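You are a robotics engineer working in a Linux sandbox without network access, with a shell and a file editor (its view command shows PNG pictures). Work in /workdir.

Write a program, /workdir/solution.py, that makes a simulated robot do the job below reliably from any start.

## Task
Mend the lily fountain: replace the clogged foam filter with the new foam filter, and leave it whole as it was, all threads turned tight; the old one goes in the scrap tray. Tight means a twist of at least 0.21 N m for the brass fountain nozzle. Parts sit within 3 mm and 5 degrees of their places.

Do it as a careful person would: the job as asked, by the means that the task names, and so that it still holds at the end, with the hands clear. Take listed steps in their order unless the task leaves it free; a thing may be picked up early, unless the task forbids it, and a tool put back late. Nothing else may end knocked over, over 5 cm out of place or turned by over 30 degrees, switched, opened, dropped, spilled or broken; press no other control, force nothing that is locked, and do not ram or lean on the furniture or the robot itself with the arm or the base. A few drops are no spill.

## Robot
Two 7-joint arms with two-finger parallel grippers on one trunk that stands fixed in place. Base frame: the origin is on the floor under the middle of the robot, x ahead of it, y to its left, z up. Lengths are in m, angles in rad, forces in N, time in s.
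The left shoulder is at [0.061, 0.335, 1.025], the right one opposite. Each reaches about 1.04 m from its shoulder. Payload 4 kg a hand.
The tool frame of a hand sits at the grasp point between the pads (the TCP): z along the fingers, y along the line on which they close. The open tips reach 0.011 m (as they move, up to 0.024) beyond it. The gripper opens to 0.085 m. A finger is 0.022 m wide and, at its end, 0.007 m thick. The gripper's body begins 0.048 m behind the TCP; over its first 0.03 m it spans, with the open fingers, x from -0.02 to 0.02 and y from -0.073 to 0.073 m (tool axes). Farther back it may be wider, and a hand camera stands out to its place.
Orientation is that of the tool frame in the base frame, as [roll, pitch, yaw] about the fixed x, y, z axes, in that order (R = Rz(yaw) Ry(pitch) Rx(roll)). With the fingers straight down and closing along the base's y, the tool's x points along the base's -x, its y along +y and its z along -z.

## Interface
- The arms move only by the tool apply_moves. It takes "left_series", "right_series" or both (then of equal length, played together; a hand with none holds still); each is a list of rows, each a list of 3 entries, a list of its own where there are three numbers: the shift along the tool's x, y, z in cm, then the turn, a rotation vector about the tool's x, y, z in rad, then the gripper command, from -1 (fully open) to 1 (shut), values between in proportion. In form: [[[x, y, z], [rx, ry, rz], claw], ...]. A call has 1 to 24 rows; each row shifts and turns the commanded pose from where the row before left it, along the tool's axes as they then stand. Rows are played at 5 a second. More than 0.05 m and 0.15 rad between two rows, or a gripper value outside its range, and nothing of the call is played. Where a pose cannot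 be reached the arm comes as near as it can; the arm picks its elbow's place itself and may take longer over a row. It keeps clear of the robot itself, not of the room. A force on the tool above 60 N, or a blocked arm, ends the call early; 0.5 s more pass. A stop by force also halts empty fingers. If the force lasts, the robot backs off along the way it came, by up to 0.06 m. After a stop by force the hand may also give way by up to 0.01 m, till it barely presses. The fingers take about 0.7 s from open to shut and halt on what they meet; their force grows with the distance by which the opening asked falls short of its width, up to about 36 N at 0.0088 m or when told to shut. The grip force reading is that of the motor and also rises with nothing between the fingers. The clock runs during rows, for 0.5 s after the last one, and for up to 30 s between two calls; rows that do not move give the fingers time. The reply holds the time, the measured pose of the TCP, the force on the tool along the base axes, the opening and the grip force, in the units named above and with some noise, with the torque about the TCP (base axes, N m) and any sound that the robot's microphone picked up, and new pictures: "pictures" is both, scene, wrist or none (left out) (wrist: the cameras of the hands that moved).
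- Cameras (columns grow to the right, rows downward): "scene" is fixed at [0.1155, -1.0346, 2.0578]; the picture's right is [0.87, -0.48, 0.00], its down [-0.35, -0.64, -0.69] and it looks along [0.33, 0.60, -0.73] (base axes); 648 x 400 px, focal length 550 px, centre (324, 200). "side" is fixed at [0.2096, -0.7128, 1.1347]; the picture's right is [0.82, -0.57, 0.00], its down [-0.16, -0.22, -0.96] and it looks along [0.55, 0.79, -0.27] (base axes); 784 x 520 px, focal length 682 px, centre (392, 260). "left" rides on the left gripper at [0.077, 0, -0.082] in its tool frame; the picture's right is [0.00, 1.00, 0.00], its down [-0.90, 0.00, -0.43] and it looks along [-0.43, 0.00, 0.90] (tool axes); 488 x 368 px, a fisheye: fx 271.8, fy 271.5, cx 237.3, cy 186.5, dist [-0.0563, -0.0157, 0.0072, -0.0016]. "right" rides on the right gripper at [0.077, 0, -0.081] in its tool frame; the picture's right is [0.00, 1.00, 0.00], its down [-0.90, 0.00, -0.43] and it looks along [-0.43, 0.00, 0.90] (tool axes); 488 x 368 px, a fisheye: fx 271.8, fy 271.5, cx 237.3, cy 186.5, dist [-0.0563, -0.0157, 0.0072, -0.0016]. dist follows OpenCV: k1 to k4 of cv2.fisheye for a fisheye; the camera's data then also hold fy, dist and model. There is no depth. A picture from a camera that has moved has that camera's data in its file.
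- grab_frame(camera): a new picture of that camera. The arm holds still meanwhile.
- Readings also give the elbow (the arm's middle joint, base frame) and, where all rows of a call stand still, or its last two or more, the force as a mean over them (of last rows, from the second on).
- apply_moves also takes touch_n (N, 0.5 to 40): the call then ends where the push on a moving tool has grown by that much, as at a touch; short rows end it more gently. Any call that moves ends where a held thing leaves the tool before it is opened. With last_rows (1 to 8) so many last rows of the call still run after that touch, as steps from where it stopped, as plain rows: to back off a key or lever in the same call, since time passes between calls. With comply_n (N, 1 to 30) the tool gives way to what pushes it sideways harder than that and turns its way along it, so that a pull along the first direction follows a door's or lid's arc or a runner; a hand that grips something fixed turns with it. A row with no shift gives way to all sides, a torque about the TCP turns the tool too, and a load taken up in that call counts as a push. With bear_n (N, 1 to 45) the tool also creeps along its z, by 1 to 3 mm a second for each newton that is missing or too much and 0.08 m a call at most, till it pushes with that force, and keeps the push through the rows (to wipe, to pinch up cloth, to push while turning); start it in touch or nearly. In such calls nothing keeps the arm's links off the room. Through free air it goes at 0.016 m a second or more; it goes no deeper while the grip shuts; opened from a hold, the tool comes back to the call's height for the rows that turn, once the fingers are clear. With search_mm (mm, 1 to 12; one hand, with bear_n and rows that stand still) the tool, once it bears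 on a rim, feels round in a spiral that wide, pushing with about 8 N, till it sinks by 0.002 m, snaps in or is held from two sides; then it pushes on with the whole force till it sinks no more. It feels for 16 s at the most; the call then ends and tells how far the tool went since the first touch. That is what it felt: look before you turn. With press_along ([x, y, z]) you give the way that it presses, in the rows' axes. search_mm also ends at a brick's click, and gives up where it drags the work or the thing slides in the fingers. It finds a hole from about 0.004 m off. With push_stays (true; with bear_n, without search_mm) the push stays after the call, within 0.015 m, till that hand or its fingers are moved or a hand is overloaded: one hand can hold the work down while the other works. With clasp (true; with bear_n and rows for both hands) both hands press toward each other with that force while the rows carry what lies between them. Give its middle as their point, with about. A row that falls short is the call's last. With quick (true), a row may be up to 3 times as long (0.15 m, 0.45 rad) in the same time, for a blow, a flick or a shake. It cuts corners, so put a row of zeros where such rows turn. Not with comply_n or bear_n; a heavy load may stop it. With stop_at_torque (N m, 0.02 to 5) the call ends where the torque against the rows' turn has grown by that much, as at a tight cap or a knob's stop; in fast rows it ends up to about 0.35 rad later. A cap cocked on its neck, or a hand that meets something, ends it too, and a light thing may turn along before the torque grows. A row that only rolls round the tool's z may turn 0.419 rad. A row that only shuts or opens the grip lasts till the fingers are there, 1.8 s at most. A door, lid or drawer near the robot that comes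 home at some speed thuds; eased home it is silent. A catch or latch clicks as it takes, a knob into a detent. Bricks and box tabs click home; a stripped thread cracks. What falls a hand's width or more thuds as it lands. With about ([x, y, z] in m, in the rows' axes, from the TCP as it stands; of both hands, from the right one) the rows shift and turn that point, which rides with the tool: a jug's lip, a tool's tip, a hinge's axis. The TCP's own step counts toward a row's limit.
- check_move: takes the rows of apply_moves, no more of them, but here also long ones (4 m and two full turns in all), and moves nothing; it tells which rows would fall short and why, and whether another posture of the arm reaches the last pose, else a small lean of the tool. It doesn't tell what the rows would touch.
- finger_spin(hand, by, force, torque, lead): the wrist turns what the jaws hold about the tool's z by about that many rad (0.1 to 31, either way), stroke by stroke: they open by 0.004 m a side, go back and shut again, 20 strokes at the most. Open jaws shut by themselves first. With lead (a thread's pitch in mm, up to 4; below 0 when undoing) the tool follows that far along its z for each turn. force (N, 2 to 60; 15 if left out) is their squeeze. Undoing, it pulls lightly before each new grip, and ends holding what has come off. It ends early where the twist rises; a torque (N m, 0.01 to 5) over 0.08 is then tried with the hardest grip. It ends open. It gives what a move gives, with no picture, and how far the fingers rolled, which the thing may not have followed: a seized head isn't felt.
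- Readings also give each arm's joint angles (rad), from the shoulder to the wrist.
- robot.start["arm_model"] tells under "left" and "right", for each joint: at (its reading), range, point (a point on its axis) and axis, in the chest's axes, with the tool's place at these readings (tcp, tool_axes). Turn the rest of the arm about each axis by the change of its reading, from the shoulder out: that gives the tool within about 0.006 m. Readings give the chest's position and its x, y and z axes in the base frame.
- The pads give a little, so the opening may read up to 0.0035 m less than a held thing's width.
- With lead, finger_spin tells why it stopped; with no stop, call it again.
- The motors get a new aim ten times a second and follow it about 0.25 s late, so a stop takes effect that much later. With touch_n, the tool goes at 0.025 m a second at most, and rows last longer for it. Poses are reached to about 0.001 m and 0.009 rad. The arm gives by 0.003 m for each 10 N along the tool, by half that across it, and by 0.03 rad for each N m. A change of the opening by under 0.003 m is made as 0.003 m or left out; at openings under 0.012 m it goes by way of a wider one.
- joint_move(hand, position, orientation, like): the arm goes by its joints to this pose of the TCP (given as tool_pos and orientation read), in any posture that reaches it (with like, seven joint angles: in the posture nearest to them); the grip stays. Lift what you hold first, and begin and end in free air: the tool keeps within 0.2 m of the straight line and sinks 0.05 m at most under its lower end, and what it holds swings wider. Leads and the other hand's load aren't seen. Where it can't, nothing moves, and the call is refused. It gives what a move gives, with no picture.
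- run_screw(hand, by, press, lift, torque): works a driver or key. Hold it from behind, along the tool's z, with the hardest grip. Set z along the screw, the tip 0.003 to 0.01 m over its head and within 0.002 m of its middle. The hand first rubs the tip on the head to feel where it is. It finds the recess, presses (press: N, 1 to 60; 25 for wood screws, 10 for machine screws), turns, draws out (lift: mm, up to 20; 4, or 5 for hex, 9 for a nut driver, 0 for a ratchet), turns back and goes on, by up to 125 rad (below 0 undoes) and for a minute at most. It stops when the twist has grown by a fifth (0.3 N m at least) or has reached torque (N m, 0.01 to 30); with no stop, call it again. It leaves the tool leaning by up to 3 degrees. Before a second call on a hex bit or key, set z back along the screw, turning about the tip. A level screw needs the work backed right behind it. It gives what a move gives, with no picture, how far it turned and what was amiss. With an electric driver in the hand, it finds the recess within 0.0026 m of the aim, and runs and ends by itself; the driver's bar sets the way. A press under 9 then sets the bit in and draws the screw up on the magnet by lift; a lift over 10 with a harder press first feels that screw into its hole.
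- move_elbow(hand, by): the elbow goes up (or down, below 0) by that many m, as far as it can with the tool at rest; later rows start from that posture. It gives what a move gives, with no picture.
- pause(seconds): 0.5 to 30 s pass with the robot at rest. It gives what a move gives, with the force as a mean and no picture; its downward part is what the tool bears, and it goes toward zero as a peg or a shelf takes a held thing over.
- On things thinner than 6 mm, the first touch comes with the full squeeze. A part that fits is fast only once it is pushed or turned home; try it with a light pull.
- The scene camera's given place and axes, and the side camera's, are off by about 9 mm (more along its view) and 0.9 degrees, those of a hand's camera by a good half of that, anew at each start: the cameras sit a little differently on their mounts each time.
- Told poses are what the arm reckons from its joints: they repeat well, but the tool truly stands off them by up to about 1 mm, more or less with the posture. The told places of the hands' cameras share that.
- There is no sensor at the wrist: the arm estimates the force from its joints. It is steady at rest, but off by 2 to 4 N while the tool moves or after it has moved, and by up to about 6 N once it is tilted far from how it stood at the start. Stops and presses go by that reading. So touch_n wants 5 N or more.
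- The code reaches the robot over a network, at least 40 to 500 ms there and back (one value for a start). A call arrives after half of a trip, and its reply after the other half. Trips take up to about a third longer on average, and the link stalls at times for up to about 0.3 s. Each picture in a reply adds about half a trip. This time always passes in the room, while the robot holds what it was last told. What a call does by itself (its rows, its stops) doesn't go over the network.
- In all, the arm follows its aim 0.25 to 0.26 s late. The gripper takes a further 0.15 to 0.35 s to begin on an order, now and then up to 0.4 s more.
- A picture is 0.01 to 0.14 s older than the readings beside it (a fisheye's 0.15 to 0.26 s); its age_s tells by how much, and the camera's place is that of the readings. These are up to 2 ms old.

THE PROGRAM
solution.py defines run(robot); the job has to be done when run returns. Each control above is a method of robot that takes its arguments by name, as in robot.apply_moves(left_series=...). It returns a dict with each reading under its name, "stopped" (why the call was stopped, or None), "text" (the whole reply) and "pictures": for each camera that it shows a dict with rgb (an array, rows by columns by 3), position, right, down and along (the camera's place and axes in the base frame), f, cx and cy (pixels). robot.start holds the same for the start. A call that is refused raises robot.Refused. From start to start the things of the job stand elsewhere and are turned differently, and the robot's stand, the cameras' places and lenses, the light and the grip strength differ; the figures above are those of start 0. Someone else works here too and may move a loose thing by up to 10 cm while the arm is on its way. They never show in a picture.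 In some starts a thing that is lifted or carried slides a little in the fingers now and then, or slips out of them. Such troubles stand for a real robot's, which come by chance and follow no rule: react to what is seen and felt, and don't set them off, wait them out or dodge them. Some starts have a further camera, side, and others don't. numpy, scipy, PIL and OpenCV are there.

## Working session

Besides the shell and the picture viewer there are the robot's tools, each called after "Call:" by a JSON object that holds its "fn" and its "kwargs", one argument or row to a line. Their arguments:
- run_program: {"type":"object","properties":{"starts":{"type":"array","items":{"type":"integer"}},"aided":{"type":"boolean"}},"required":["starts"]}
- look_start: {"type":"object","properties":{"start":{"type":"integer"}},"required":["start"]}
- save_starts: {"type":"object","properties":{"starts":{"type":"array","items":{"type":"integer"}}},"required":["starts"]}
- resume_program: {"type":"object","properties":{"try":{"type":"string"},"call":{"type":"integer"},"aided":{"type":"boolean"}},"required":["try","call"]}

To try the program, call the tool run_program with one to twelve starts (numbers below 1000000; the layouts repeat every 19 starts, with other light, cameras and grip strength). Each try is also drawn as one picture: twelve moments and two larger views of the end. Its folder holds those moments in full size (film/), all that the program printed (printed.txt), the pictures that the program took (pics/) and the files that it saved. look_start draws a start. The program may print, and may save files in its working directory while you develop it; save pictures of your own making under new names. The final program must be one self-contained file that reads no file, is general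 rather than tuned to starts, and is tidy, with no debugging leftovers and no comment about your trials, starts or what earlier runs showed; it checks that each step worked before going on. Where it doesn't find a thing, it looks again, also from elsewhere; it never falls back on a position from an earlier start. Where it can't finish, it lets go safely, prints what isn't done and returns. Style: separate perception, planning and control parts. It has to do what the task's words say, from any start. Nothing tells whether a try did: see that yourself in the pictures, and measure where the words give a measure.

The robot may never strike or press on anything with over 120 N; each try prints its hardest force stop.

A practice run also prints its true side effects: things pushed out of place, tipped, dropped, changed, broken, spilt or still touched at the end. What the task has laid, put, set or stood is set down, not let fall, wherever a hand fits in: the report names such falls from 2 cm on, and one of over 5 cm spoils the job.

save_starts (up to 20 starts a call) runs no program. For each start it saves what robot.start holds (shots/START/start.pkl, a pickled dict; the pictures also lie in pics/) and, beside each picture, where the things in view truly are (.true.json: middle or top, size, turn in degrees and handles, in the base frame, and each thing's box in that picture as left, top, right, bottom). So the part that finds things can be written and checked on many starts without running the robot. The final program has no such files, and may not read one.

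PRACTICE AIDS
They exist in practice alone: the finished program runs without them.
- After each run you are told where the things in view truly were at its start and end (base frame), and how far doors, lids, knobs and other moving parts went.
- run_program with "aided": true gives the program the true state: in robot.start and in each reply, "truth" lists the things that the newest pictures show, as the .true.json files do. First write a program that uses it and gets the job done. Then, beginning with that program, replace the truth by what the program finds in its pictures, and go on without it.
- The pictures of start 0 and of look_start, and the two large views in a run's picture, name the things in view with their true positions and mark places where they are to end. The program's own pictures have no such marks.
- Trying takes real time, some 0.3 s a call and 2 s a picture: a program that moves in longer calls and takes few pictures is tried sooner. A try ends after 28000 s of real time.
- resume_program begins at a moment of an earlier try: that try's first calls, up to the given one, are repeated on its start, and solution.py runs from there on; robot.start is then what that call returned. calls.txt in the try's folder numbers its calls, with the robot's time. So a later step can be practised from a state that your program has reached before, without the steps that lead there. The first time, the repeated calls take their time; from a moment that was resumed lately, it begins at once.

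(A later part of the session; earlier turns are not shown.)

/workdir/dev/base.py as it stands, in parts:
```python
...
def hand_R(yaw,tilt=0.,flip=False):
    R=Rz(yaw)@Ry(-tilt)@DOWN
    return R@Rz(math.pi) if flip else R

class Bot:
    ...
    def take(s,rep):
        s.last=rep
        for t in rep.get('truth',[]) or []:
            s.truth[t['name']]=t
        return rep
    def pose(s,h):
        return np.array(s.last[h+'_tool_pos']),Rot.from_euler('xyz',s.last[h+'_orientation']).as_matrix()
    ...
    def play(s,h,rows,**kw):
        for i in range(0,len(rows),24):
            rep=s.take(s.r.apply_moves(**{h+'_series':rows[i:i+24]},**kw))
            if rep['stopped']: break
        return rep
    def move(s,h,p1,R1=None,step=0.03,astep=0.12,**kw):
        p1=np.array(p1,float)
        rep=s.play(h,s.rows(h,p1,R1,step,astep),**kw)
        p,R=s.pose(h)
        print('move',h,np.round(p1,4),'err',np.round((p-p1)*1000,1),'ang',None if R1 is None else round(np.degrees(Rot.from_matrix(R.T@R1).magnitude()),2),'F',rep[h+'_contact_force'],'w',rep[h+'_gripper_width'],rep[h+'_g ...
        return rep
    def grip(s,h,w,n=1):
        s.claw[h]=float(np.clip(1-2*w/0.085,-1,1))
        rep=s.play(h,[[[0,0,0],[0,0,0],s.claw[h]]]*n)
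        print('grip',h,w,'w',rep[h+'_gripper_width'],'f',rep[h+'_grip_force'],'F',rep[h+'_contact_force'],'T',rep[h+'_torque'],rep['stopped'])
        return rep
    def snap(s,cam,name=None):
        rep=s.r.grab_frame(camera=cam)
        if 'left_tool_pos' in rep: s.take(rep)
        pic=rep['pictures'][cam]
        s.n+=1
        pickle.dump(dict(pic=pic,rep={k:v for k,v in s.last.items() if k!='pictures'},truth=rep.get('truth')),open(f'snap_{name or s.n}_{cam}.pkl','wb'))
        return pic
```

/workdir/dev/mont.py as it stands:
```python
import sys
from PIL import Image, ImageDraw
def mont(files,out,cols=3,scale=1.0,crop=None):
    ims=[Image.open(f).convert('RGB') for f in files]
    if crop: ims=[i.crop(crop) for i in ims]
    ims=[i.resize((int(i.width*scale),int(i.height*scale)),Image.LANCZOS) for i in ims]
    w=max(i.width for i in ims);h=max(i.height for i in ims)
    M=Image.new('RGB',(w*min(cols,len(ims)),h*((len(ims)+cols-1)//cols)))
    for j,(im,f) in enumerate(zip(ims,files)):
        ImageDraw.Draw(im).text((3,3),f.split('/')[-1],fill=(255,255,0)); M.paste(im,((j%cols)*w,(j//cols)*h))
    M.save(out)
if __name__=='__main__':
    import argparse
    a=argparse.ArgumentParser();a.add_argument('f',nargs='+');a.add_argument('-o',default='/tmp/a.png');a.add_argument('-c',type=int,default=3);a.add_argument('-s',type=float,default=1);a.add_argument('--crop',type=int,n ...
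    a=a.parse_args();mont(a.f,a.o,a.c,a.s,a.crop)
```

View /tmp/a.png

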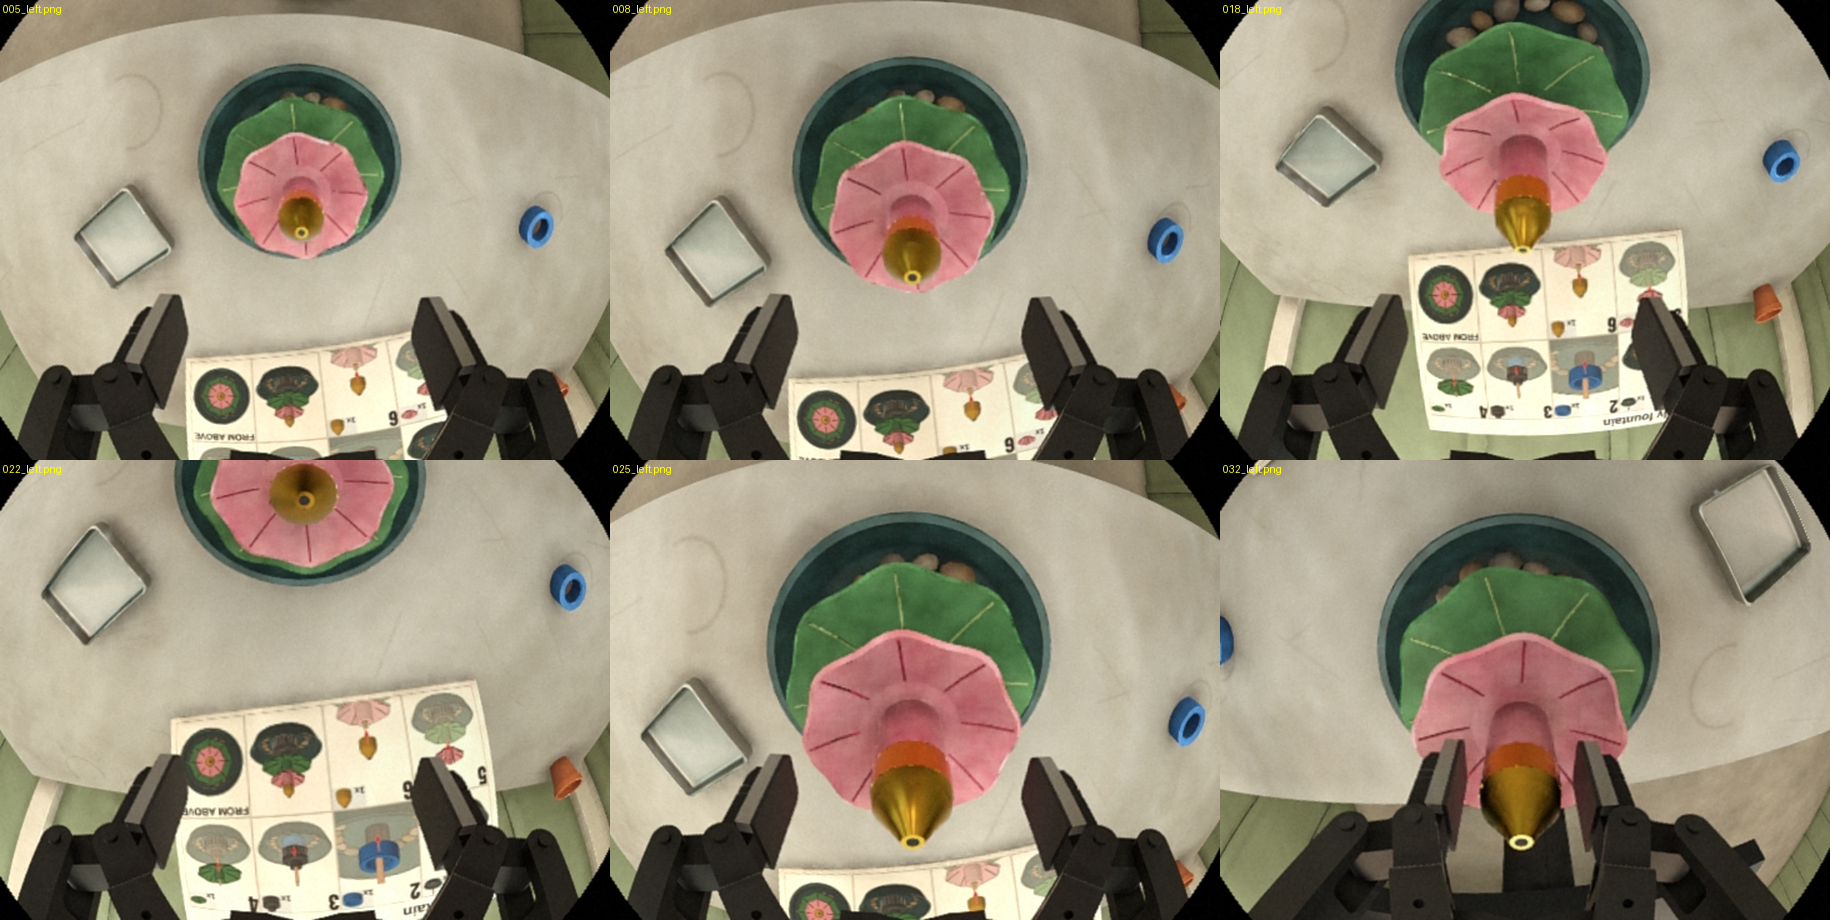

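View /tmp/b.png

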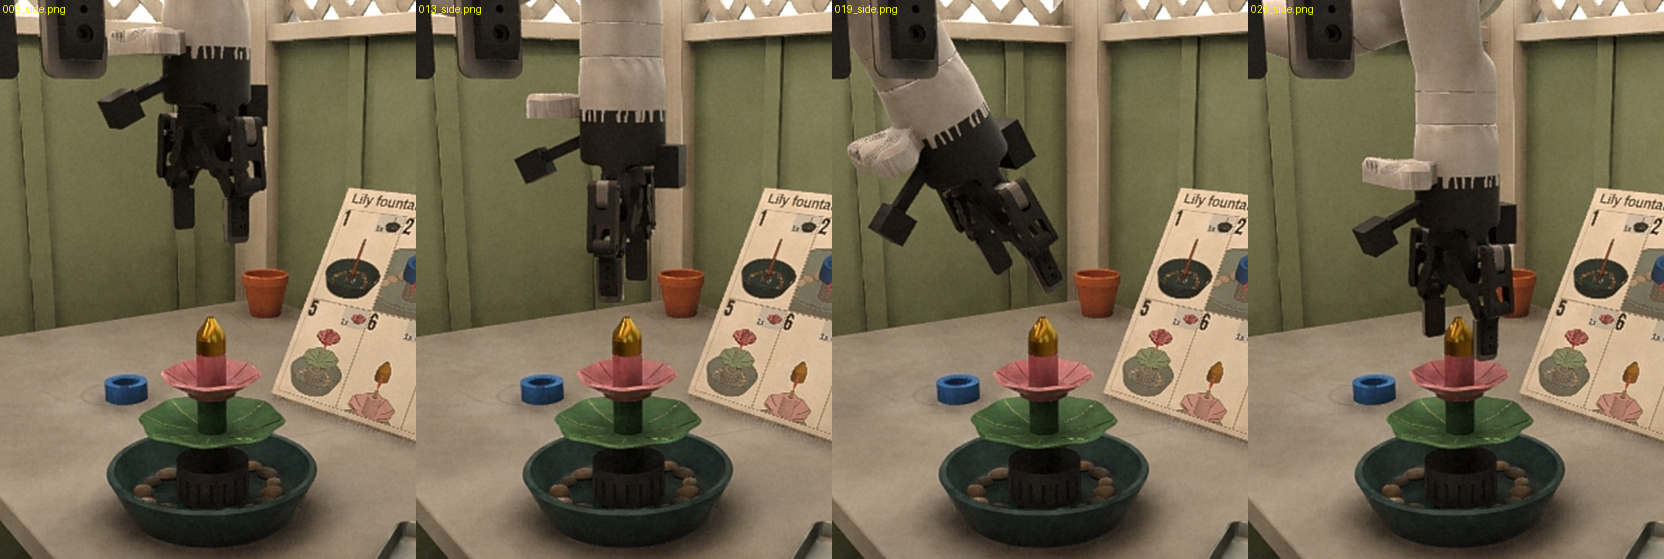

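```bash
cd /workdir; cat > dev/e2.py <<'EOF'
def tr(b,*names):
    for n,t in b.truth.items():
        if any(k in n for k in names): print('   T',n,t.get('centre'),t['yaw'],t.get('tilt'),t.get('foot_top_z'))
def run(robot):
    b=Bot(robot)
    c=np.array(b.truth['fountain basin']['centre'][:2])
    b.move('right',[0.457,-0.357,0.95],hand_R(-0.61)); b.snap('side','h1')
    b.grip('right',0.028); b.snap('side','h2'); b.snap('right','h2')
    b.grip('right',0.056); b.snap('side','h3'); b.snap('right','h3')
    b.move('right',[0.457,-0.357,0.95],hand_R(0.96)); b.snap('side','h4')
    b.grip('right',0.028); b.snap('side','h5')
    b.grip('right',0.0); b.snap('side','h6'); b.snap('right','h6')
    b.move('right',[0.35,-0.15,1.25],hand_R(0.5))
    b.move('right',[0.3,-0.2,1.25],hand_R(0.5))
    b.move('left',[c[0],c[1],0.97],hand_R(0))
    b.grip('left',0.045)
    b.move('left',[c[0],c[1],0.922],hand_R(0),step=0.01)
    b.move('left',[c[0],c[1],0.922],hand_R(0),step=0.01)
    for k in range(4):
        r=b.take(robot.finger_spin(hand='left',by=-8,force=30,lead=-1.5,torque=0.6)); print([l for l in r['text'].split('\n') if not l.startswith(('right','chest'))], r['stopped'])
        b.snap('side'); tr(b,'nozzle','small','basin')
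        if r['left_grip_force']>3: break
EOF
python3 - <<'EOF'
s=open('/workdir/dev/base.py').read()
s=s.replace("if 'left_tool_pos' in rep: s.take(rep)","for t in rep.get('truth',[]) or []: s.truth[t['name']]=t")
open('/workdir/dev/base.py','w').write(s)
EOF
cat dev/base.py dev/e2.py > solution.py
```

```text
(no output)
```

Call:
{"fn": "run_program", "kwargs": {
  "starts": [0],
  "aided": true
}}

```text
start 0: the program ran to its end; ended at 216 s after 29 calls; force stops 0; side effects: none; picture: runs/003_start0/film.png
truly, at the start (base frame, m): fountain basin middle [0.623, -0.029, 0.826], turned -83.0 degrees; new foam filter middle [0.694, 0.31, 0.752], turned -90.0 degrees; pump cover middle [0.623, -0.029, 0.785], turned -83.0 degrees; large lily dish middle [0.623, -0.029, 0.836], turned -83.0 degrees; small lily dish middle [0.623, -0.029, 0.879], turned -83.0 degrees; brass fountain nozzle middle [0.623, -0.029, 0.916], turned -83.0 degrees; scrap top [0.722, -0.259, 0.744], turned -58.0 degrees
truly, at the end (base frame, m): fountain basin middle [0.623, -0.029, 0.826], turned -83.0 degrees; new foam filter middle [0.694, 0.31, 0.752], turned -90.0 degrees; pump cover middle [0.623, -0.029, 0.785], turned -83.0 degrees; large lily dish middle [0.623, -0.029, 0.836], turned -83.0 degrees; small lily dish middle [0.623, -0.029, 0.879], turned -83.0 degrees; brass fountain nozzle middle [0.623, -0.029, 0.92], turned -145.0 degrees; scrap top [0.722, -0.259, 0.744], turned -58.0 degrees; scrap tray middle [0.722, -0.259, 0.751], turned -58.0 degrees; lily fountain leaflet middle [0.99, 0.02, 0.873], turned -79.0 degrees
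9254]', 'left_orientation: [3.138, 0.0, 1.717]', 'left_contact_force: [-0.3, 0.0, -1.1]', 'left_mean force: [-0.2, 0.11, -1.28]', 'left_torque: [-0.1, 0.04, -0.09]', 'left_gripper_width: 0.042', 'left_grip_force: 0.0', 'left_joint angles: [0.66, 1.0, 0.339, 0.642, -0.281, 1.525, -2.178]', 'left_elbow: [0.3438, 0.1169, 1.25]', 'fingers rolled: -7.994', 'strokes: 3'] None
   T fountain basin [0.623, -0.029, 0.826] -83.0 0 [0.74, 0.911]
   T small lily dish [0.623, -0.029, 0.879] -83.0 0 [0.859, 0.899]
   T brass fountain nozzle [0.623, -0.029, 0.917] 15.0 0 [0.9, 0.934]
['time_s: 109.3', 'left_tool_pos: [0.6239, -0.0285, 0.9276]', 'left_orientation: [-3.138, -0.007, 0.288]', 'left_contact_force: [-0.3, -0.6, -0.5]', 'left_mean force: [-0.24, -0.55, -0.51]', 'left_torque: [0.08, -0.02, -0.05]', 'left_gripper_width: 0.042', 'left_grip_force: 0.0', 'left_joint angles: [0.59, 0.997, 0.084, 0.625, -0.063, 1.52, -0.829]', 'left_elbow: [0.3569, 0.138, 1.2529]', 'fingers rolled: -7.994', 'strokes: 4'] None
   T fountain basin [0.623, -0.029, 0.826] -83.0 0 [0.74, 0.911]
   T small lily dish [0.623, -0.029, 0.879] -83.0 0 [0.859, 0.899]
   T brass fountain nozzle [0.623, -0.029, 0.919] 113.0 0 [0.902, 0.936]
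['time_s: 154.1', 'left_tool_pos: [0.6239, -0.0286, 0.9288]', 'left_orientation: [-3.141, -0.012, 2.006]', 'left_contact_force: [0.1, -0.5, -0.3]', 'left_mean force: [0.1, -0.79, -0.43]', 'left_torque: [0.04, 0.05, 0.16]', 'left_gripper_width: 0.042', 'left_grip_force: 0.1', 'left_joint angles: [0.658, 1.018, 0.347, 0.595, -0.284, 1.567, -2.471]', 'left_elbow: [0.3471, 0.115, 1.2439]', 'fingers rolled: -7.994', 'strokes: 4'] None
   T fountain basin [0.623, -0.029, 0.826] -83.0 0 [0.74, 0.911]
   T small lily dish [0.623, -0.029, 0.879] -83.0 0 [0.859, 0.899]
   T brass fountain nozzle [0.623, -0.029, 0.92] -147.0 0 [0.903, 0.937]
['time_s: 216.0', 'left_tool_pos: [0.6235, -0.0288, 0.9301]', 'left_orientation: [-3.128, -0.005, 0.573]', 'left_contact_force: [-0.5, -0.4, -0.9]', 'left_mean force: [-0.61, -0.42, -0.88]', 'left_torque: [0.12, -0.06, 0.12]', 'left_gripper_width: 0.0424', 'left_grip_force: 0.1', 'left_joint angles: [0.602, 1.011, 0.12, 0.586, -0.091, 1.559, -1.107]', 'left_elbow: [0.3568, 0.1319, 1.2471]', 'fingers rolled: -7.994', 'strokes: 4'] None
   T fountain basin [0.623, -0.029, 0.826] -83.0 0 [0.74, 0.911]
   T small lily dish [0.623, -0.029, 0.879] -83.0 0 [0.859, 0.899]
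   T brass fountain nozzle [0.623, -0.029, 0.92] -145.0 0 [0.903, 0.937]
```

```bash
cd /workdir; P=runs/003_start0/pics; ls $P | grep png | tr '\n' ' '; cat runs/003_start0/calls.txt | tr '\n' ';'; grep -E '^(move|grip)' runs/003_start0/printed.txt; python3 dev/mont.py $(ls $P/*_side.png | sed -n 2,7p) -s 1.4 -c 3 --crop 150 0 620 340;python3 dev/mont.py $(ls $P/*_side.png | sed -n 8,11p) -s 3 -c 4 --crop 280 170 410 320 -o /tmp/b.png
```

```text
000_left.png 000_right.png 000_scene.png 000_side.png 002_side.png 004_side.png 005_right.png 008_side.png 009_right.png 011_side.png 014_side.png 016_side.png 017_right.png 028_side.png 031_side.png 034_side.png 037_side.png 1 2.4 s apply_moves;2 2.5 s grab_frame;3 4.0 s apply_moves;4 4.1 s grab_frame;5 4.3 s grab_frame;6 5.6 s apply_moves;7 5.7 s grab_frame;8 5.9 s grab_frame;9 9.6 s apply_moves;10 9.8 s grab_frame;11 11.2 s apply_moves;12 11.4 s grab_frame;13 12.9 s apply_moves;14 13.1 s grab_frame;15 13.3 s grab_frame;16 16.6 s apply_moves;17 17.9 s apply_moves;18 20.3 s apply_moves;19 21.8 s apply_moves;20 23.4 s apply_moves;21 24.2 s apply_moves;22 55.4 s finger_spin;23 55.5 s grab_frame;24 109.3 s finger_spin;25 109.4 s grab_frame;26 154.1 s finger_spin;27 154.2 s grab_frame;28 216.0 s finger_spin;29 216.1 s grab_frame;move right [ 0.457 -0.357  0.95 ] err [ 0.4 -0.4 -0.3] ang 0.27 F [-0.3, -0.6, 2.2] w 0.0853 0.0 stop None q [-0.661, 0.436, -0.822, 1.792, 0.361, 1.065, 2.241]
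grip right 0.028 w 0.0283 f 0.0 F [-0.3, -0.2, 2.1] T [0.03, -0.04, 0.02] None
grip right 0.056 w 0.0565 f 0.1 F [-0.4, -0.6, 2.1] T [0.07, -0.06, 0.02] None
move right [ 0.457 -0.357  0.95 ] err [ 0.3 -0.2  0.3] ang 0.33 F [0.4, -0.9, 0.6] w 0.0565 0.1 stop None q [-0.843, 1.162, -1.866, 1.777, 1.098, 1.751, 3.058]
grip right 0.028 w 0.0283 f 0.0 F [0.4, -0.6, 0.5] T [0.17, 0.08, 0.05] None
grip right 0.0 w 0.0 f 25.5 F [0.1, -0.7, 0.5] T [0.19, 0.04, 0.06] None
move right [ 0.35 -0.15  1.25] err [0.9 0.3 0.4] ang 0.43 F [0.9, -1.7, 1.0] w 0.0 26.1 stop None q [-0.304, 0.421, -1.58, 1.04, 0.482, 2.054, 2.595]
move right [ 0.3  -0.2   1.25] err [-0.5  0.1  0.1] ang 0.59 F [0.0, -0.7, 1.6] w 0.0 26.2 stop None q [-0.792, 0.363, -1.946, 1.229, 0.382, 2.016, 2.642]
move left [ 0.623 -0.029  0.97 ] err [-0.8 -0.3  0.3] ang 0.2 F [-1.5, 0.5, -0.5] w 0.0853 0.0 stop None q [0.48, 1.035, -0.435, 0.459, 0.374, 1.688, 2.471]
grip left 0.045 w 0.0451 f 0.1 F [-1.2, 0.8, -1.6] T [-0.16, -0.16, 0.01] None
move left [ 0.623 -0.029  0.922] err [ 0.1 -0.1 -0.6] ang 0.15 F [-2.1, -0.6, 0.9] w 0.0451 0.0 stop None q [0.452, 1.038, -0.436, 0.618, 0.374, 1.536, 2.442]
move left [ 0.623 -0.029  0.922] err [-0.2  0.   1.4] ang 0.41 F [-0.7, -0.7, -0.6] w 0.0451 0.0 stop None q [0.449, 1.026, -0.438, 0.639, 0.374, 1.518, 2.436]
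```

View /tmp/a.png

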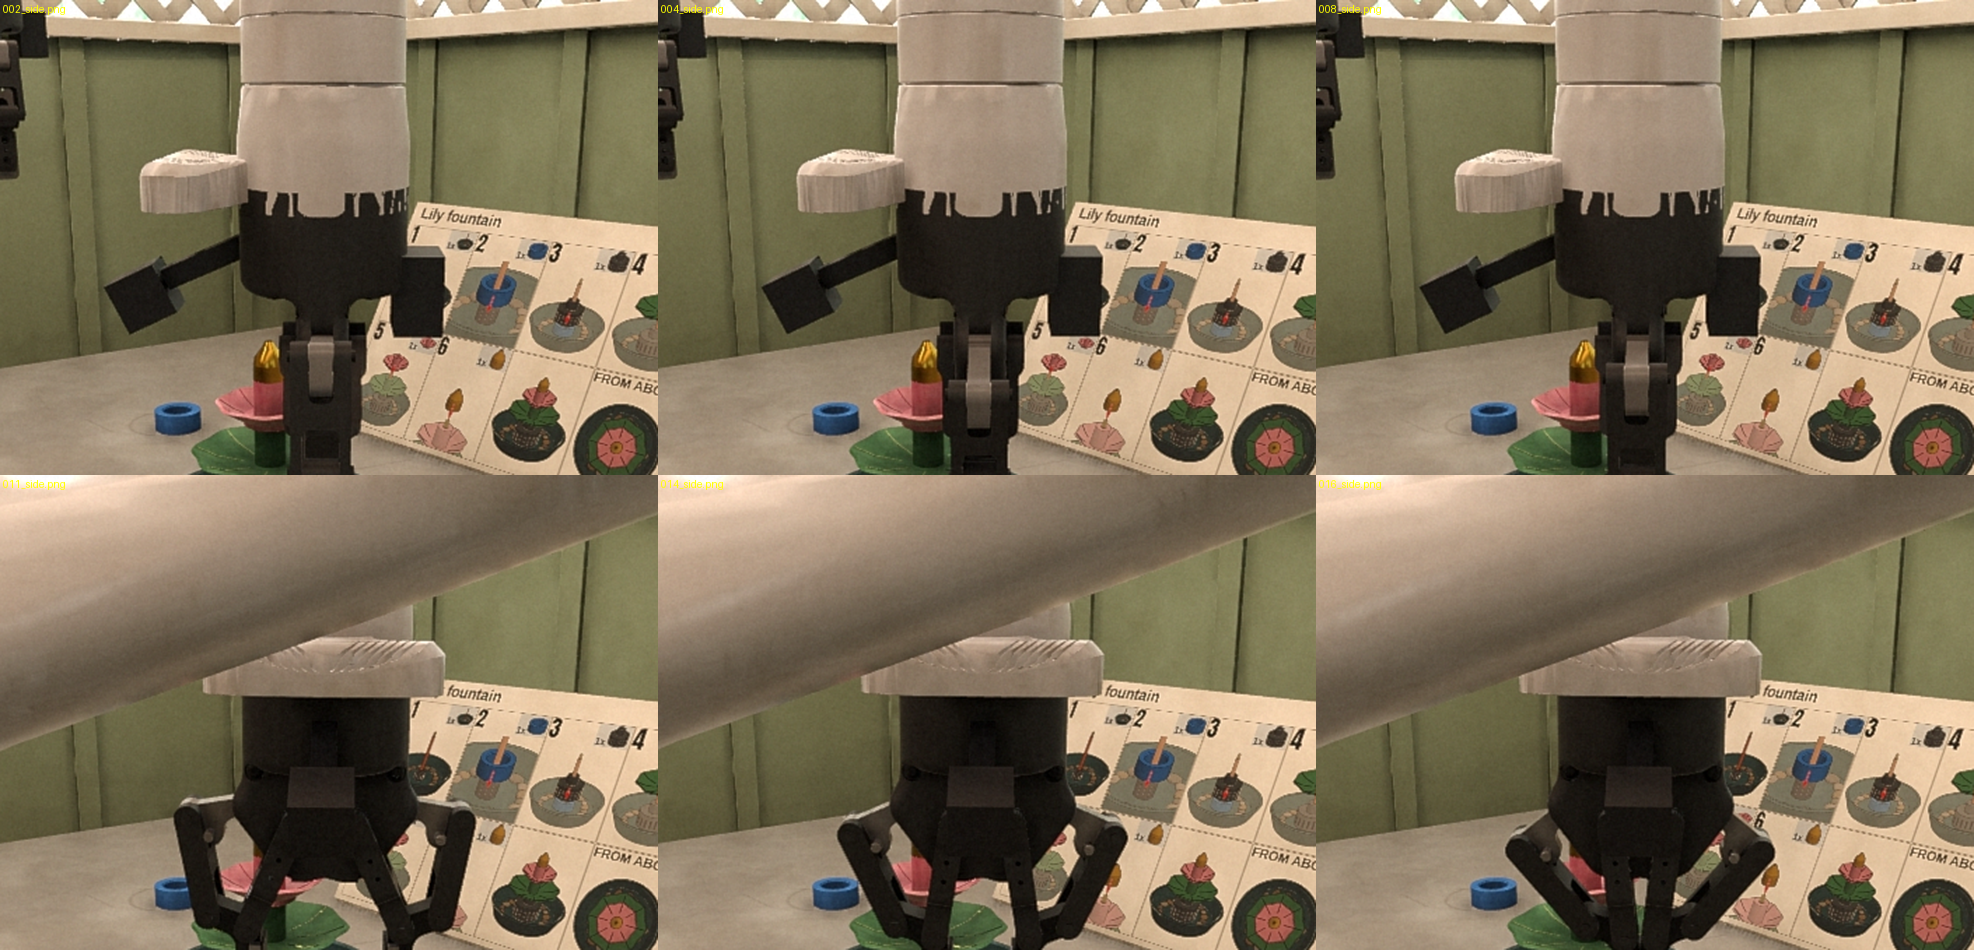

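View /tmp/b.png

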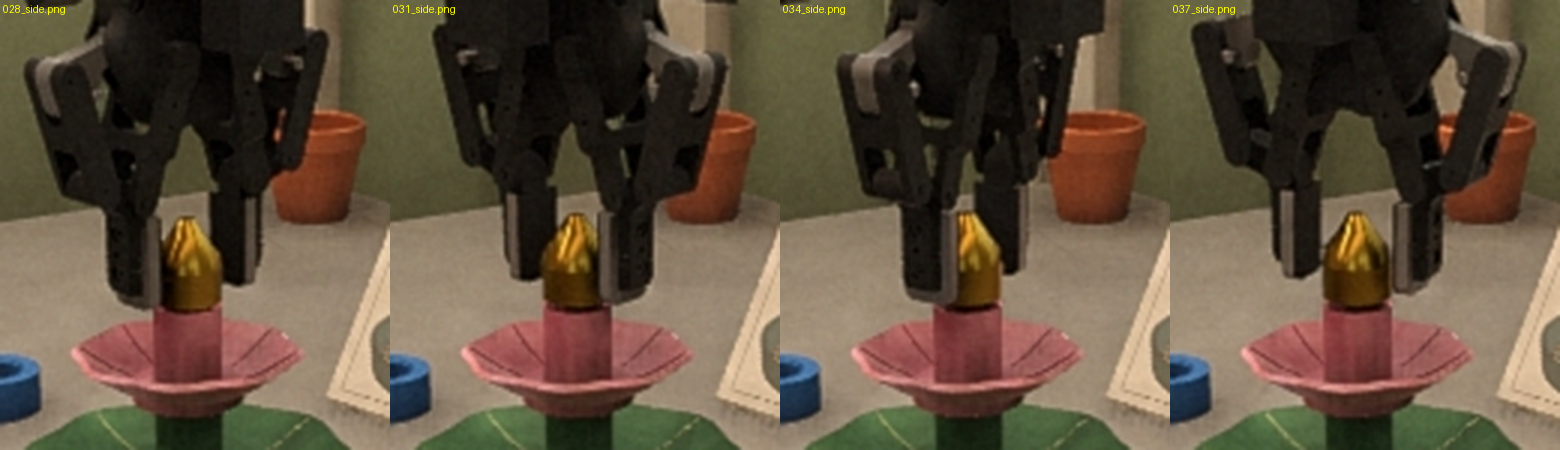

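```bash
cd /workdir; cat > dev/prof.py <<'EOF'
import pickle,numpy as np,cv2
from scipy.spatial.transform import Rotation as Rot
outs=[]
for nm in ['h1','h2']:
    d=pickle.load(open(f'runs/003_start0/snap_{nm}_side.pkl','rb'));p=d['pic'];r=d['rep']
    P=np.array(r['right_tool_pos']);R=Rot.from_euler('xyz',r['right_orientation']).as_matrix()
    s=4000
    xs=np.arange(-0.08,0.12,1/s);zs=np.arange(-0.2,0.04,1/s)
    X,Z=np.meshgrid(xs,zs);W=P+X[...,None]*R[:,0]+Z[...,None]*R[:,2]-p['position']
    u=p['cx']+p['f']*(W@p['right'])/(W@p['along']);v=p['cy']+p['f']*(W@p['down'])/(W@p['along'])
    im=cv2.remap(p['rgb'],u.astype('f4'),v.astype('f4'),cv2.INTER_CUBIC)
    im=(255*(im/255.)**0.6).astype('u1')
    for x in np.arange(-0.08,0.121,0.02):
        k=int((x+0.08)*s);cv2.line(im,(k,0),(k,2000),(0,255,255),1);cv2.putText(im,'%d'%round(x*1000),(k+2,12),0,0.45,(255,0,0),1)
    for z in np.arange(-0.2,0.041,0.02):
        k=int((z+0.2)*s);cv2.line(im,(0,k),(2000,k),(0,255,255),1);cv2.putText(im,'%d'%round(z*1000),(2,k-2),0,0.45,(255,0,0),1)
    outs.append(im)
cv2.imwrite('/tmp/a.png',np.hstack(outs)[...,::-1])
EOF
python3 dev/prof.py
```

```text
(no output)
```

View /tmp/a.png

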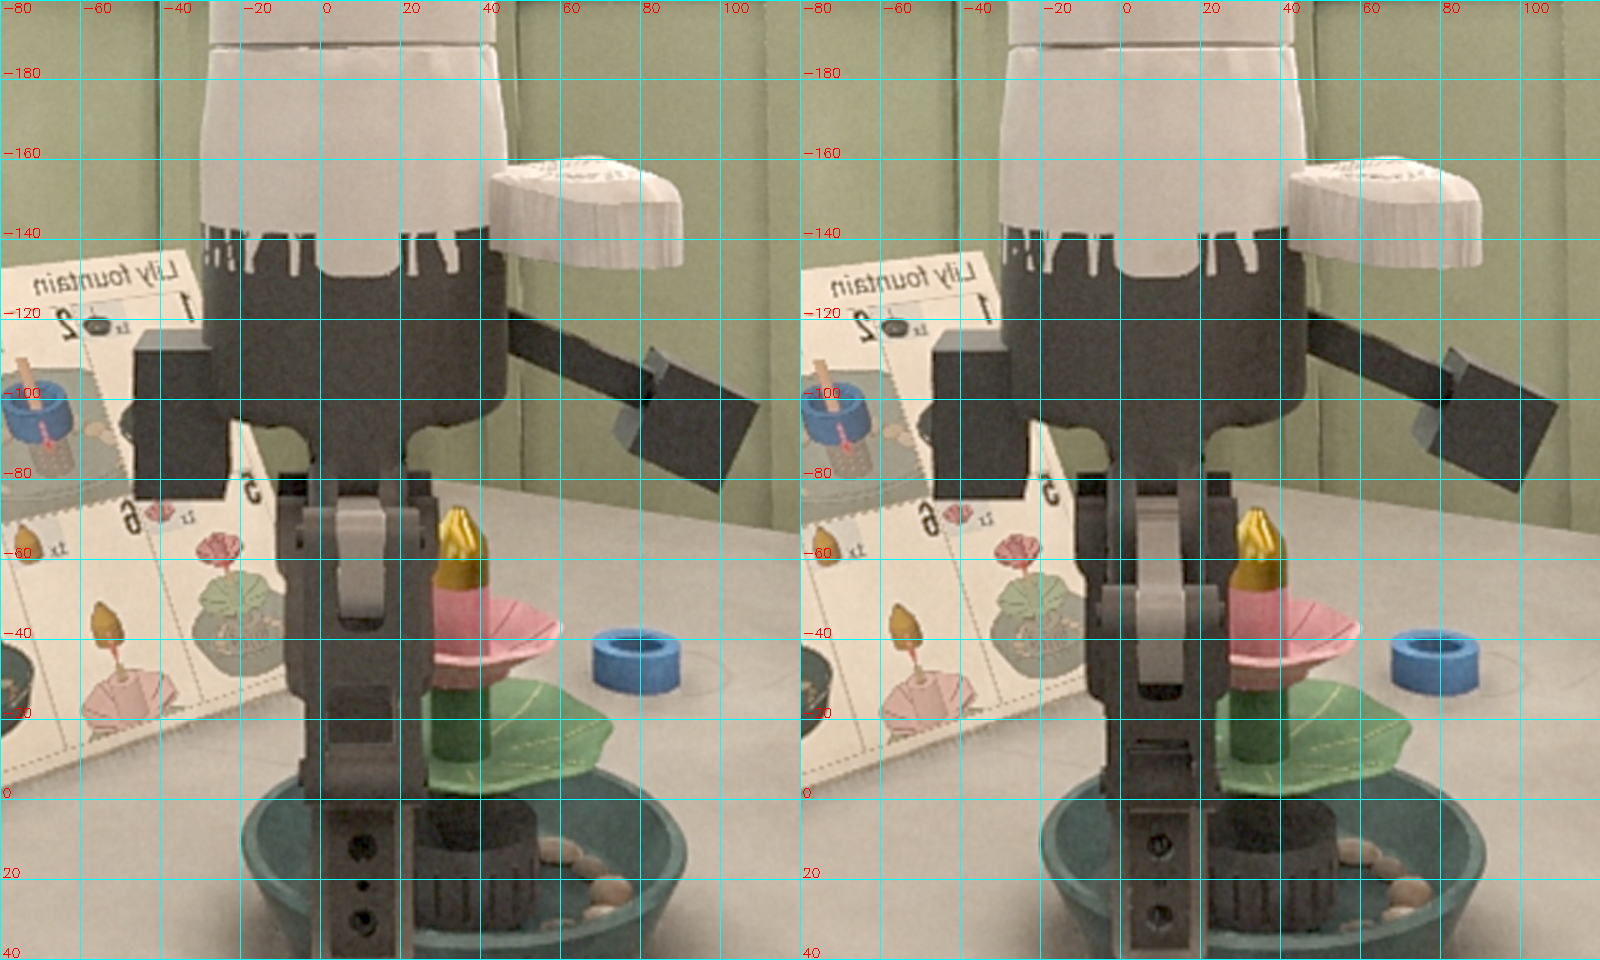

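```bash
cd /workdir; cat >> dev/base.py <<'EOF'
def tr(b,*names):
    for n,t in b.truth.items():
        if any(k in n for k in names): print('   T',n,t.get('centre'),t['yaw'],t.get('tilt'),t.get('foot_top_z'))
def brief(r,h='left'):
    o='right' if h=='left' else 'left'
    print([l for l in r['text'].split('\n') if not l.startswith((o,'chest',h+'_elbow',h+'_joint'))], r['stopped'])
EOF
cat > dev/e3.py <<'EOF'
def run(robot):
    b=Bot(robot)
    c=np.array([0.623,-0.029])
    b.claw['left']=0.0
    p,R=b.pose('left')
    b.move('left',[c[0],c[1],0.926],R)
    b.grip('left',0.02)
    for k in range(6):
        p,R=b.pose('left')
        b.play('left',[[[0,0,-0.2],[0,0,0],b.claw['left']]]+[[[0,0,0],[0,0,0],b.claw['left']]]*2); brief(b.last)
        b.snap('side'); tr(b,'nozzle','small','basin')
    b.snap('left')
EOF
cat dev/base.py dev/e3.py > solution.py
```

```text
(no output)
```

Call:
{"fn": "resume_program", "kwargs": {
  "try": "003_start0",
  "call": 26,
  "aided": true
}}

```text
start 0: the program ran to its end; ended at 165 s after 15 calls; force stops 0; side effects: ff spout is still touched; picture: runs/004_start0/film.png
truly, at the start (base frame, m): fountain basin middle [0.623, -0.029, 0.826], turned -83.0 degrees; new foam filter middle [0.694, 0.31, 0.752], turned -90.0 degrees; pump cover middle [0.623, -0.029, 0.785], turned -83.0 degrees; large lily dish middle [0.623, -0.029, 0.836], turned -83.0 degrees; small lily dish middle [0.623, -0.029, 0.879], turned -83.0 degrees; brass fountain nozzle middle [0.623, -0.029, 0.916], turned -83.0 degrees; scrap top [0.722, -0.259, 0.744], turned -58.0 degrees
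truly, at the end (base frame, m): fountain basin middle [0.623, -0.029, 0.826], turned -83.0 degrees; new foam filter middle [0.694, 0.31, 0.752], turned -90.0 degrees; pump cover middle [0.623, -0.029, 0.785], turned -83.0 degrees; large lily dish middle [0.623, -0.029, 0.836], turned -83.0 degrees; small lily dish middle [0.623, -0.029, 0.879], turned -83.0 degrees; brass fountain nozzle middle [0.623, -0.029, 0.931], turned -147.0 degrees; scrap top [0.722, -0.259, 0.744], turned -58.0 degrees; scrap tray middle [0.722, -0.259, 0.751], turned -58.0 degrees; lily fountain leaflet middle [0.99, 0.02, 0.873], turned -79.0 degrees
2', "left joints allow a turn about the tool's z of: [5.76, -0.698]"] None
   T fountain basin [0.623, -0.029, 0.826] -83.0 0 [0.74, 0.911]
   T small lily dish [0.623, -0.029, 0.879] -83.0 0 [0.859, 0.899]
   T brass fountain nozzle [0.623, -0.029, 0.923] -147.0 0 [0.906, 0.94]
['time_s: 160.4', 'left_tool_pos: [0.6235, -0.0291, 0.9317]', 'left_orientation: [3.138, -0.012, 2.005]', 'left_contact_force: [0.6, 0.4, -1.5]', 'left_mean force: [0.67, 0.34, -1.66]', 'left_torque: [-0.02, 0.06, -0.11]', 'left_gripper_width: 0.0275', 'left_grip_force: 27.9', "left joints allow a turn about the tool's z of: [5.76, -0.698]"] None
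   T fountain basin [0.623, -0.029, 0.826] -83.0 0 [0.74, 0.911]
   T small lily dish [0.623, -0.029, 0.879] -83.0 0 [0.859, 0.899]
   T brass fountain nozzle [0.623, -0.029, 0.925] -147.0 0 [0.908, 0.942]
['time_s: 161.9', 'left_tool_pos: [0.6234, -0.029, 0.9338]', 'left_orientation: [3.138, -0.012, 2.005]', 'left_contact_force: [0.2, 1.0, -3.2]', 'left_mean force: [0.15, 0.94, -3.19]', 'left_torque: [-0.18, 0.01, -0.19]', 'left_gripper_width: 0.0275', 'left_grip_force: 28.2', "left joints allow a turn about the tool's z of: [5.76, -0.698]"] None
   T fountain basin [0.623, -0.029, 0.826] -83.0 0 [0.74, 0.911]
   T small lily dish [0.623, -0.029, 0.879] -83.0 0 [0.859, 0.899]
   T brass fountain nozzle [0.623, -0.029, 0.927] -147.0 0 [0.91, 0.944]
['time_s: 163.3', 'left_tool_pos: [0.6232, -0.029, 0.936]', 'left_orientation: [3.138, -0.012, 2.005]', 'left_contact_force: [0.3, -0.3, -2.3]', 'left_mean force: [0.34, -0.28, -2.32]', 'left_torque: [0.01, 0.06, -0.21]', 'left_gripper_width: 0.0275', 'left_grip_force: 28.1', "left joints allow a turn about the tool's z of: [5.76, -0.698]"] None
   T fountain basin [0.623, -0.029, 0.826] -83.0 0 [0.74, 0.911]
   T small lily dish [0.623, -0.029, 0.879] -83.0 0 [0.859, 0.899]
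   T brass fountain nozzle [0.623, -0.029, 0.929] -147.0 0 [0.912, 0.946]
['time_s: 164.8', 'left_tool_pos: [0.6233, -0.029, 0.9376]', 'left_orientation: [3.138, -0.012, 2.005]', 'left_contact_force: [-0.6, -0.6, -3.0]', 'left_mean force: [-0.73, -0.63, -2.94]', 'left_torque: [0.01, -0.12, -0.24]', 'left_gripper_width: 0.0275', 'left_grip_force: 28.1', "left joints allow a turn about the tool's z of: [5.76, -0.698]"] None
   T fountain basin [0.623, -0.029, 0.826] -83.0 0 [0.74, 0.911]
   T small lily dish [0.623, -0.029, 0.879] -83.0 0 [0.859, 0.899]
   T brass fountain nozzle [0.623, -0.029, 0.931] -147.0 0 [0.914, 0.948]
```

```bash
cd /workdir; cat runs/004*/printed.txt | cut -c1-330
```

```text
move left [ 0.623 -0.029  0.926] err [-0.7 -0.1  0.3] ang 0.11 F [0.0, 0.3, 1.0] w 0.042 0.0 stop None q [0.663, 1.014, 0.347, 0.611, -0.284, 1.557, -2.471]
grip left 0.02 w 0.0275 f 28.3 F [0.7, 2.4, 0.5] T [-0.17, -0.18, 0.08] None
['time_s: 157.6', 'left_tool_pos: [0.6235, -0.0284, 0.9267]', 'left_orientation: [3.139, -0.014, 2.006]', 'left_contact_force: [0.9, 2.6, -1.0]', 'left_mean force: [1.06, 2.58, -0.87]', 'left_torque: [-0.17, -0.19, 0.07]', 'left_gripper_width: 0.0275', 'left_grip_force: 27.9', "left joints allow a turn about the tool's z of: [5.
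   T fountain basin [0.623, -0.029, 0.826] -83.0 0 [0.74, 0.911]
   T small lily dish [0.623, -0.029, 0.879] -83.0 0 [0.859, 0.899]
   T brass fountain nozzle [0.623, -0.029, 0.92] -147.0 0 [0.903, 0.937]
['time_s: 159.0', 'left_tool_pos: [0.6234, -0.0291, 0.9295]', 'left_orientation: [3.139, -0.014, 2.006]', 'left_contact_force: [1.6, 0.9, -2.2]', 'left_mean force: [1.44, 1.79, -2.41]', 'left_torque: [0.02, 0.09, -0.07]', 'left_gripper_width: 0.0275', 'left_grip_force: 28.2', "left joints allow a turn about the tool's z of: [5.7
   T fountain basin [0.623, -0.029, 0.826] -83.0 0 [0.74, 0.911]
   T small lily dish [0.623, -0.029, 0.879] -83.0 0 [0.859, 0.899]
   T brass fountain nozzle [0.623, -0.029, 0.923] -147.0 0 [0.906, 0.94]
['time_s: 160.4', 'left_tool_pos: [0.6235, -0.0291, 0.9317]', 'left_orientation: [3.138, -0.012, 2.005]', 'left_contact_force: [0.6, 0.4, -1.5]', 'left_mean force: [0.67, 0.34, -1.66]', 'left_torque: [-0.02, 0.06, -0.11]', 'left_gripper_width: 0.0275', 'left_grip_force: 27.9', "left joints allow a turn about the tool's z of: [5.
   T fountain basin [0.623, -0.029, 0.826] -83.0 0 [0.74, 0.911]
   T small lily dish [0.623, -0.029, 0.879] -83.0 0 [0.859, 0.899]
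   T brass fountain nozzle [0.623, -0.029, 0.925] -147.0 0 [0.908, 0.942]
['time_s: 161.9', 'left_tool_pos: [0.6234, -0.029, 0.9338]', 'left_orientation: [3.138, -0.012, 2.005]', 'left_contact_force: [0.2, 1.0, -3.2]', 'left_mean force: [0.15, 0.94, -3.19]', 'left_torque: [-0.18, 0.01, -0.19]', 'left_gripper_width: 0.0275', 'left_grip_force: 28.2', "left joints allow a turn about the tool's z of: [5.7
   T fountain basin [0.623, -0.029, 0.826] -83.0 0 [0.74, 0.911]
   T small lily dish [0.623, -0.029, 0.879] -83.0 0 [0.859, 0.899]
   T brass fountain nozzle [0.623, -0.029, 0.927] -147.0 0 [0.91, 0.944]
['time_s: 163.3', 'left_tool_pos: [0.6232, -0.029, 0.936]', 'left_orientation: [3.138, -0.012, 2.005]', 'left_contact_force: [0.3, -0.3, -2.3]', 'left_mean force: [0.34, -0.28, -2.32]', 'left_torque: [0.01, 0.06, -0.21]', 'left_gripper_width: 0.0275', 'left_grip_force: 28.1', "left joints allow a turn about the tool's z of: [5.7
   T fountain basin [0.623, -0.029, 0.826] -83.0 0 [0.74, 0.911]
   T small lily dish [0.623, -0.029, 0.879] -83.0 0 [0.859, 0.899]
   T brass fountain nozzle [0.623, -0.029, 0.929] -147.0 0 [0.912, 0.946]
['time_s: 164.8', 'left_tool_pos: [0.6233, -0.029, 0.9376]', 'left_orientation: [3.138, -0.012, 2.005]', 'left_contact_force: [-0.6, -0.6, -3.0]', 'left_mean force: [-0.73, -0.63, -2.94]', 'left_torque: [0.01, -0.12, -0.24]', 'left_gripper_width: 0.0275', 'left_grip_force: 28.1', "left joints allow a turn about the tool's z of: 
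   T fountain basin [0.623, -0.029, 0.826] -83.0 0 [0.74, 0.911]
   T small lily dish [0.623, -0.029, 0.879] -83.0 0 [0.859, 0.899]
   T brass fountain nozzle [0.623, -0.029, 0.931] -147.0 0 [0.914, 0.948]
```

```bash
cd /workdir; tail -3 runs/004_start0/calls.txt; cat > dev/e4.py <<'EOF'
def run(robot):
    b=Bot(robot); h='left'
    c=np.array([0.623,-0.029])
    b.claw['left']=1-2*0.02/0.085
    az=math.atan2(c[1]-0.335,c[0]-0.061)
    p,R=b.pose(h)
    b.move(h,p+[0,0,0.015],R); b.snap(h); b.snap('side')
    # park nozzle
    q=np.array([0.50,0.10])
    b.move(h,[q[0],q[1],0.95],R); b.move(h,[q[0],q[1],0.775],R)
    b.move(h,[q[0],q[1],0.755],R,step=0.004,touch_n=5); brief(b.last)
    b.grip(h,0.05); b.snap('side'); tr(b,'nozzle')
    b.move(h,[q[0],q[1],0.98],R)
    b.move(h,[q[0],q[1],0.98],hand_R(az),astep=0.14)
    b.move(h,[c[0],c[1],0.97],hand_R(az)); b.snap(h); b.snap('side')
    T=0.73; RT=hand_R(az,T); ax=RT[:,2]
    def transfer(name,zg,foot,q,wopen,wg,lift):
        g=np.array([c[0],c[1],zg])-0.008*ax
        b.grip(h,wopen)
        b.move(h,[g[0],g[1],0.95],RT); b.snap(h)
        b.move(h,g,RT,step=0.015,touch_n=8); b.snap(h); b.snap('side')
        b.grip(h,wg); b.snap(h)
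        up=g+[0,0,0.92-foot]
        b.move(h,up,RT,step=0.015); b.snap(h); b.snap('side'); tr(b,name)
        d=np.array([q[0]-c[0],q[1]-c[1],0])
        b.move(h,up+d,RT)
        dn=g+d+[0,0,0.74-foot]
        b.move(h,dn+[0,0,0.01],RT); b.snap(h)
        b.move(h,dn-[0,0,0.004],RT,step=0.004,touch_n=5); brief(b.last)
        b.grip(h,wopen); b.snap(h); b.snap('side'); tr(b,name)
        b.move(h,[dn[0],dn[1],0.95],RT)
    transfer('small',0.893,0.859,[0.72,0.17],0.05,0.02,0)
    transfer('large',0.848,0.814,[0.57,0.22],0.05,0.02,0)
    transfer('cover',0.808,0.756,[0.55,0.38],0.05,0.02,0)
    b.move(h,[c[0],c[1],0.97],hand_R(az)); b.snap(h); b.snap('side'); tr(b,'')
EOF
cat dev/base.py dev/e4.py > solution.py
```

```text
39 164.8 s apply_moves
40 165.0 s grab_frame
41 165.2 s grab_frame
```

Call:
{"fn": "resume_program", "kwargs": {
  "try": "004_start0",
  "call": 41,
  "aided": true
}}

```text
start 0: the program ran to its end; ended at 253 s after 73 calls; force stops 0; side effects: none; picture: runs/005_start0/film.png
truly, at the start (base frame, m): fountain basin middle [0.623, -0.029, 0.826], turned -83.0 degrees; new foam filter middle [0.694, 0.31, 0.752], turned -90.0 degrees; pump cover middle [0.623, -0.029, 0.785], turned -83.0 degrees; large lily dish middle [0.623, -0.029, 0.836], turned -83.0 degrees; small lily dish middle [0.623, -0.029, 0.879], turned -83.0 degrees; brass fountain nozzle middle [0.623, -0.029, 0.916], turned -83.0 degrees; scrap top [0.722, -0.259, 0.744], turned -58.0 degrees
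truly, at the end (base frame, m): fountain basin middle [0.623, -0.029, 0.826], turned -83.0 degrees; new foam filter middle [0.694, 0.31, 0.752], turned -90.0 degrees; pump cover middle [0.55, 0.38, 0.769], turned -78.0 degrees; large lily dish middle [0.571, 0.22, 0.762], turned -83.0 degrees; small lily dish middle [0.719, 0.171, 0.76], turned -82.0 degrees; brass fountain nozzle middle [0.5, 0.099, 0.757], turned -147.0 degrees; clogged foam filter middle [0.623, -0.029, 0.768], turned -83.0 degrees; scrap top [0.722, -0.259, 0.744], turned -58.0 degrees; scrap tray middle [0.722, -0.259, 0.751], turned -58.0 degrees; lily fountain leaflet middle [0.99, 0.02, 0.873], turned -79.0 degrees
47 F [-1.3, -0.5, -0.4] w 0.0315 35.5 stop None q [0.93, 0.543, 0.557, 1.717, -1.018, 0.353, -2.238]
   T pump cover [0.623, -0.029, 0.944] -84.0 0 [0.914, 0.973]
move left [0.5455 0.3829 0.978 ] err [-1.1 -0.4 -0.4] ang 0.19 F [-1.0, -0.8, -0.5] w 0.0315 35.8 stop None q [-0.087, 0.321, 0.51, 2.047, -1.197, 0.876, -1.168]
move left [0.5455 0.3829 0.808 ] err [ 0.9 -0.1 -0.5] ang 0.19 F [-0.3, -0.9, 0.1] w 0.0315 35.5 stop None q [-0.195, 0.742, 0.405, 2.187, -1.784, 0.895, -0.457]
move left [0.5455 0.3829 0.794 ] err [ 0.7 -0.   6.9] ang 0.3 F [-1.5, -0.4, 1.6] w 0.0315 36.0 stop stopped in row 4 (left hand): the force on the tool changed by as much as was asked; the commanded pose now lies on the row's line, as far along as the tool got q [-0.201, 0.764, 0.4, 2.19, -1.81, 0.909, -0.424]
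['time_s: 245.4', 'left_tool_pos: [0.5462, 0.3829, 0.8009]', 'left_orientation: [-3.14, 0.735, 2.569]', 'left_contact_force: [-1.5, -0.4, 1.6]', 'left_torque: [0.06, -0.04, 0.3]', 'left_gripper_width: 0.0315', 'left_grip_force: 36.0', "left joints allow a turn about the tool's z of: [3.665, -4.014]", "stopped in row 4 (left hand): the force on the tool changed by as much as was asked; the commanded pose now lies on the row's line, as far along as the tool got"] stopped in row 4 (left hand): the force on the tool changed by as much as was asked; the commanded pose now lies on the row's line, as far along as the tool got
grip left 0.05 w 0.0504 f 0.2 F [-1.3, -0.5, 1.4] T [0.05, -0.06, 0.29] None
   T pump cover [0.55, 0.38, 0.769] -78.0 0 [0.74, 0.798]
move left [0.5455 0.3829 0.95  ] err [-0.7 -1.2  0.1] ang 0.25 F [-0.4, -1.0, -0.1] w 0.0504 0.1 stop None q [-0.122, 0.374, 0.471, 2.089, -1.293, 0.845, -1.044]
move left [ 0.623 -0.029  0.97 ] err [-1.1  0.2  0.2] ang 0.22 F [-1.5, -0.4, -0.6] w 0.0504 0.1 stop None q [0.728, 1.026, 0.731, 0.511, -0.611, 1.71, -2.958]
   T fountain basin [0.623, -0.029, 0.826] -83.0 0 [0.74, 0.911]
   T new foam filter [0.694, 0.31, 0.752] -90.0 0 [0.74, 0.764]
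   T pump cover [0.55, 0.38, 0.769] -78.0 0 [0.74, 0.798]
   T large lily dish [0.571, 0.22, 0.762] -83.0 0 [0.74, 0.785]
   T small lily dish [0.719, 0.171, 0.76] -82.0 0 [0.74, 0.78]
   T brass fountain nozzle [0.5, 0.099, 0.757] -147.0 0 [0.74, 0.774]
   T scrap None -58.0 None None
   T scrap tray [0.722, -0.259, 0.751] -58.0 0 [0.74, 0.762]
   T lily fountain leaflet [0.99, 0.02, 0.873] -79.0 0 [0.74, 1.005]
   T clogged foam filter [0.623, -0.029, 0.768] -83.0 0 [0.756, 0.78]
```

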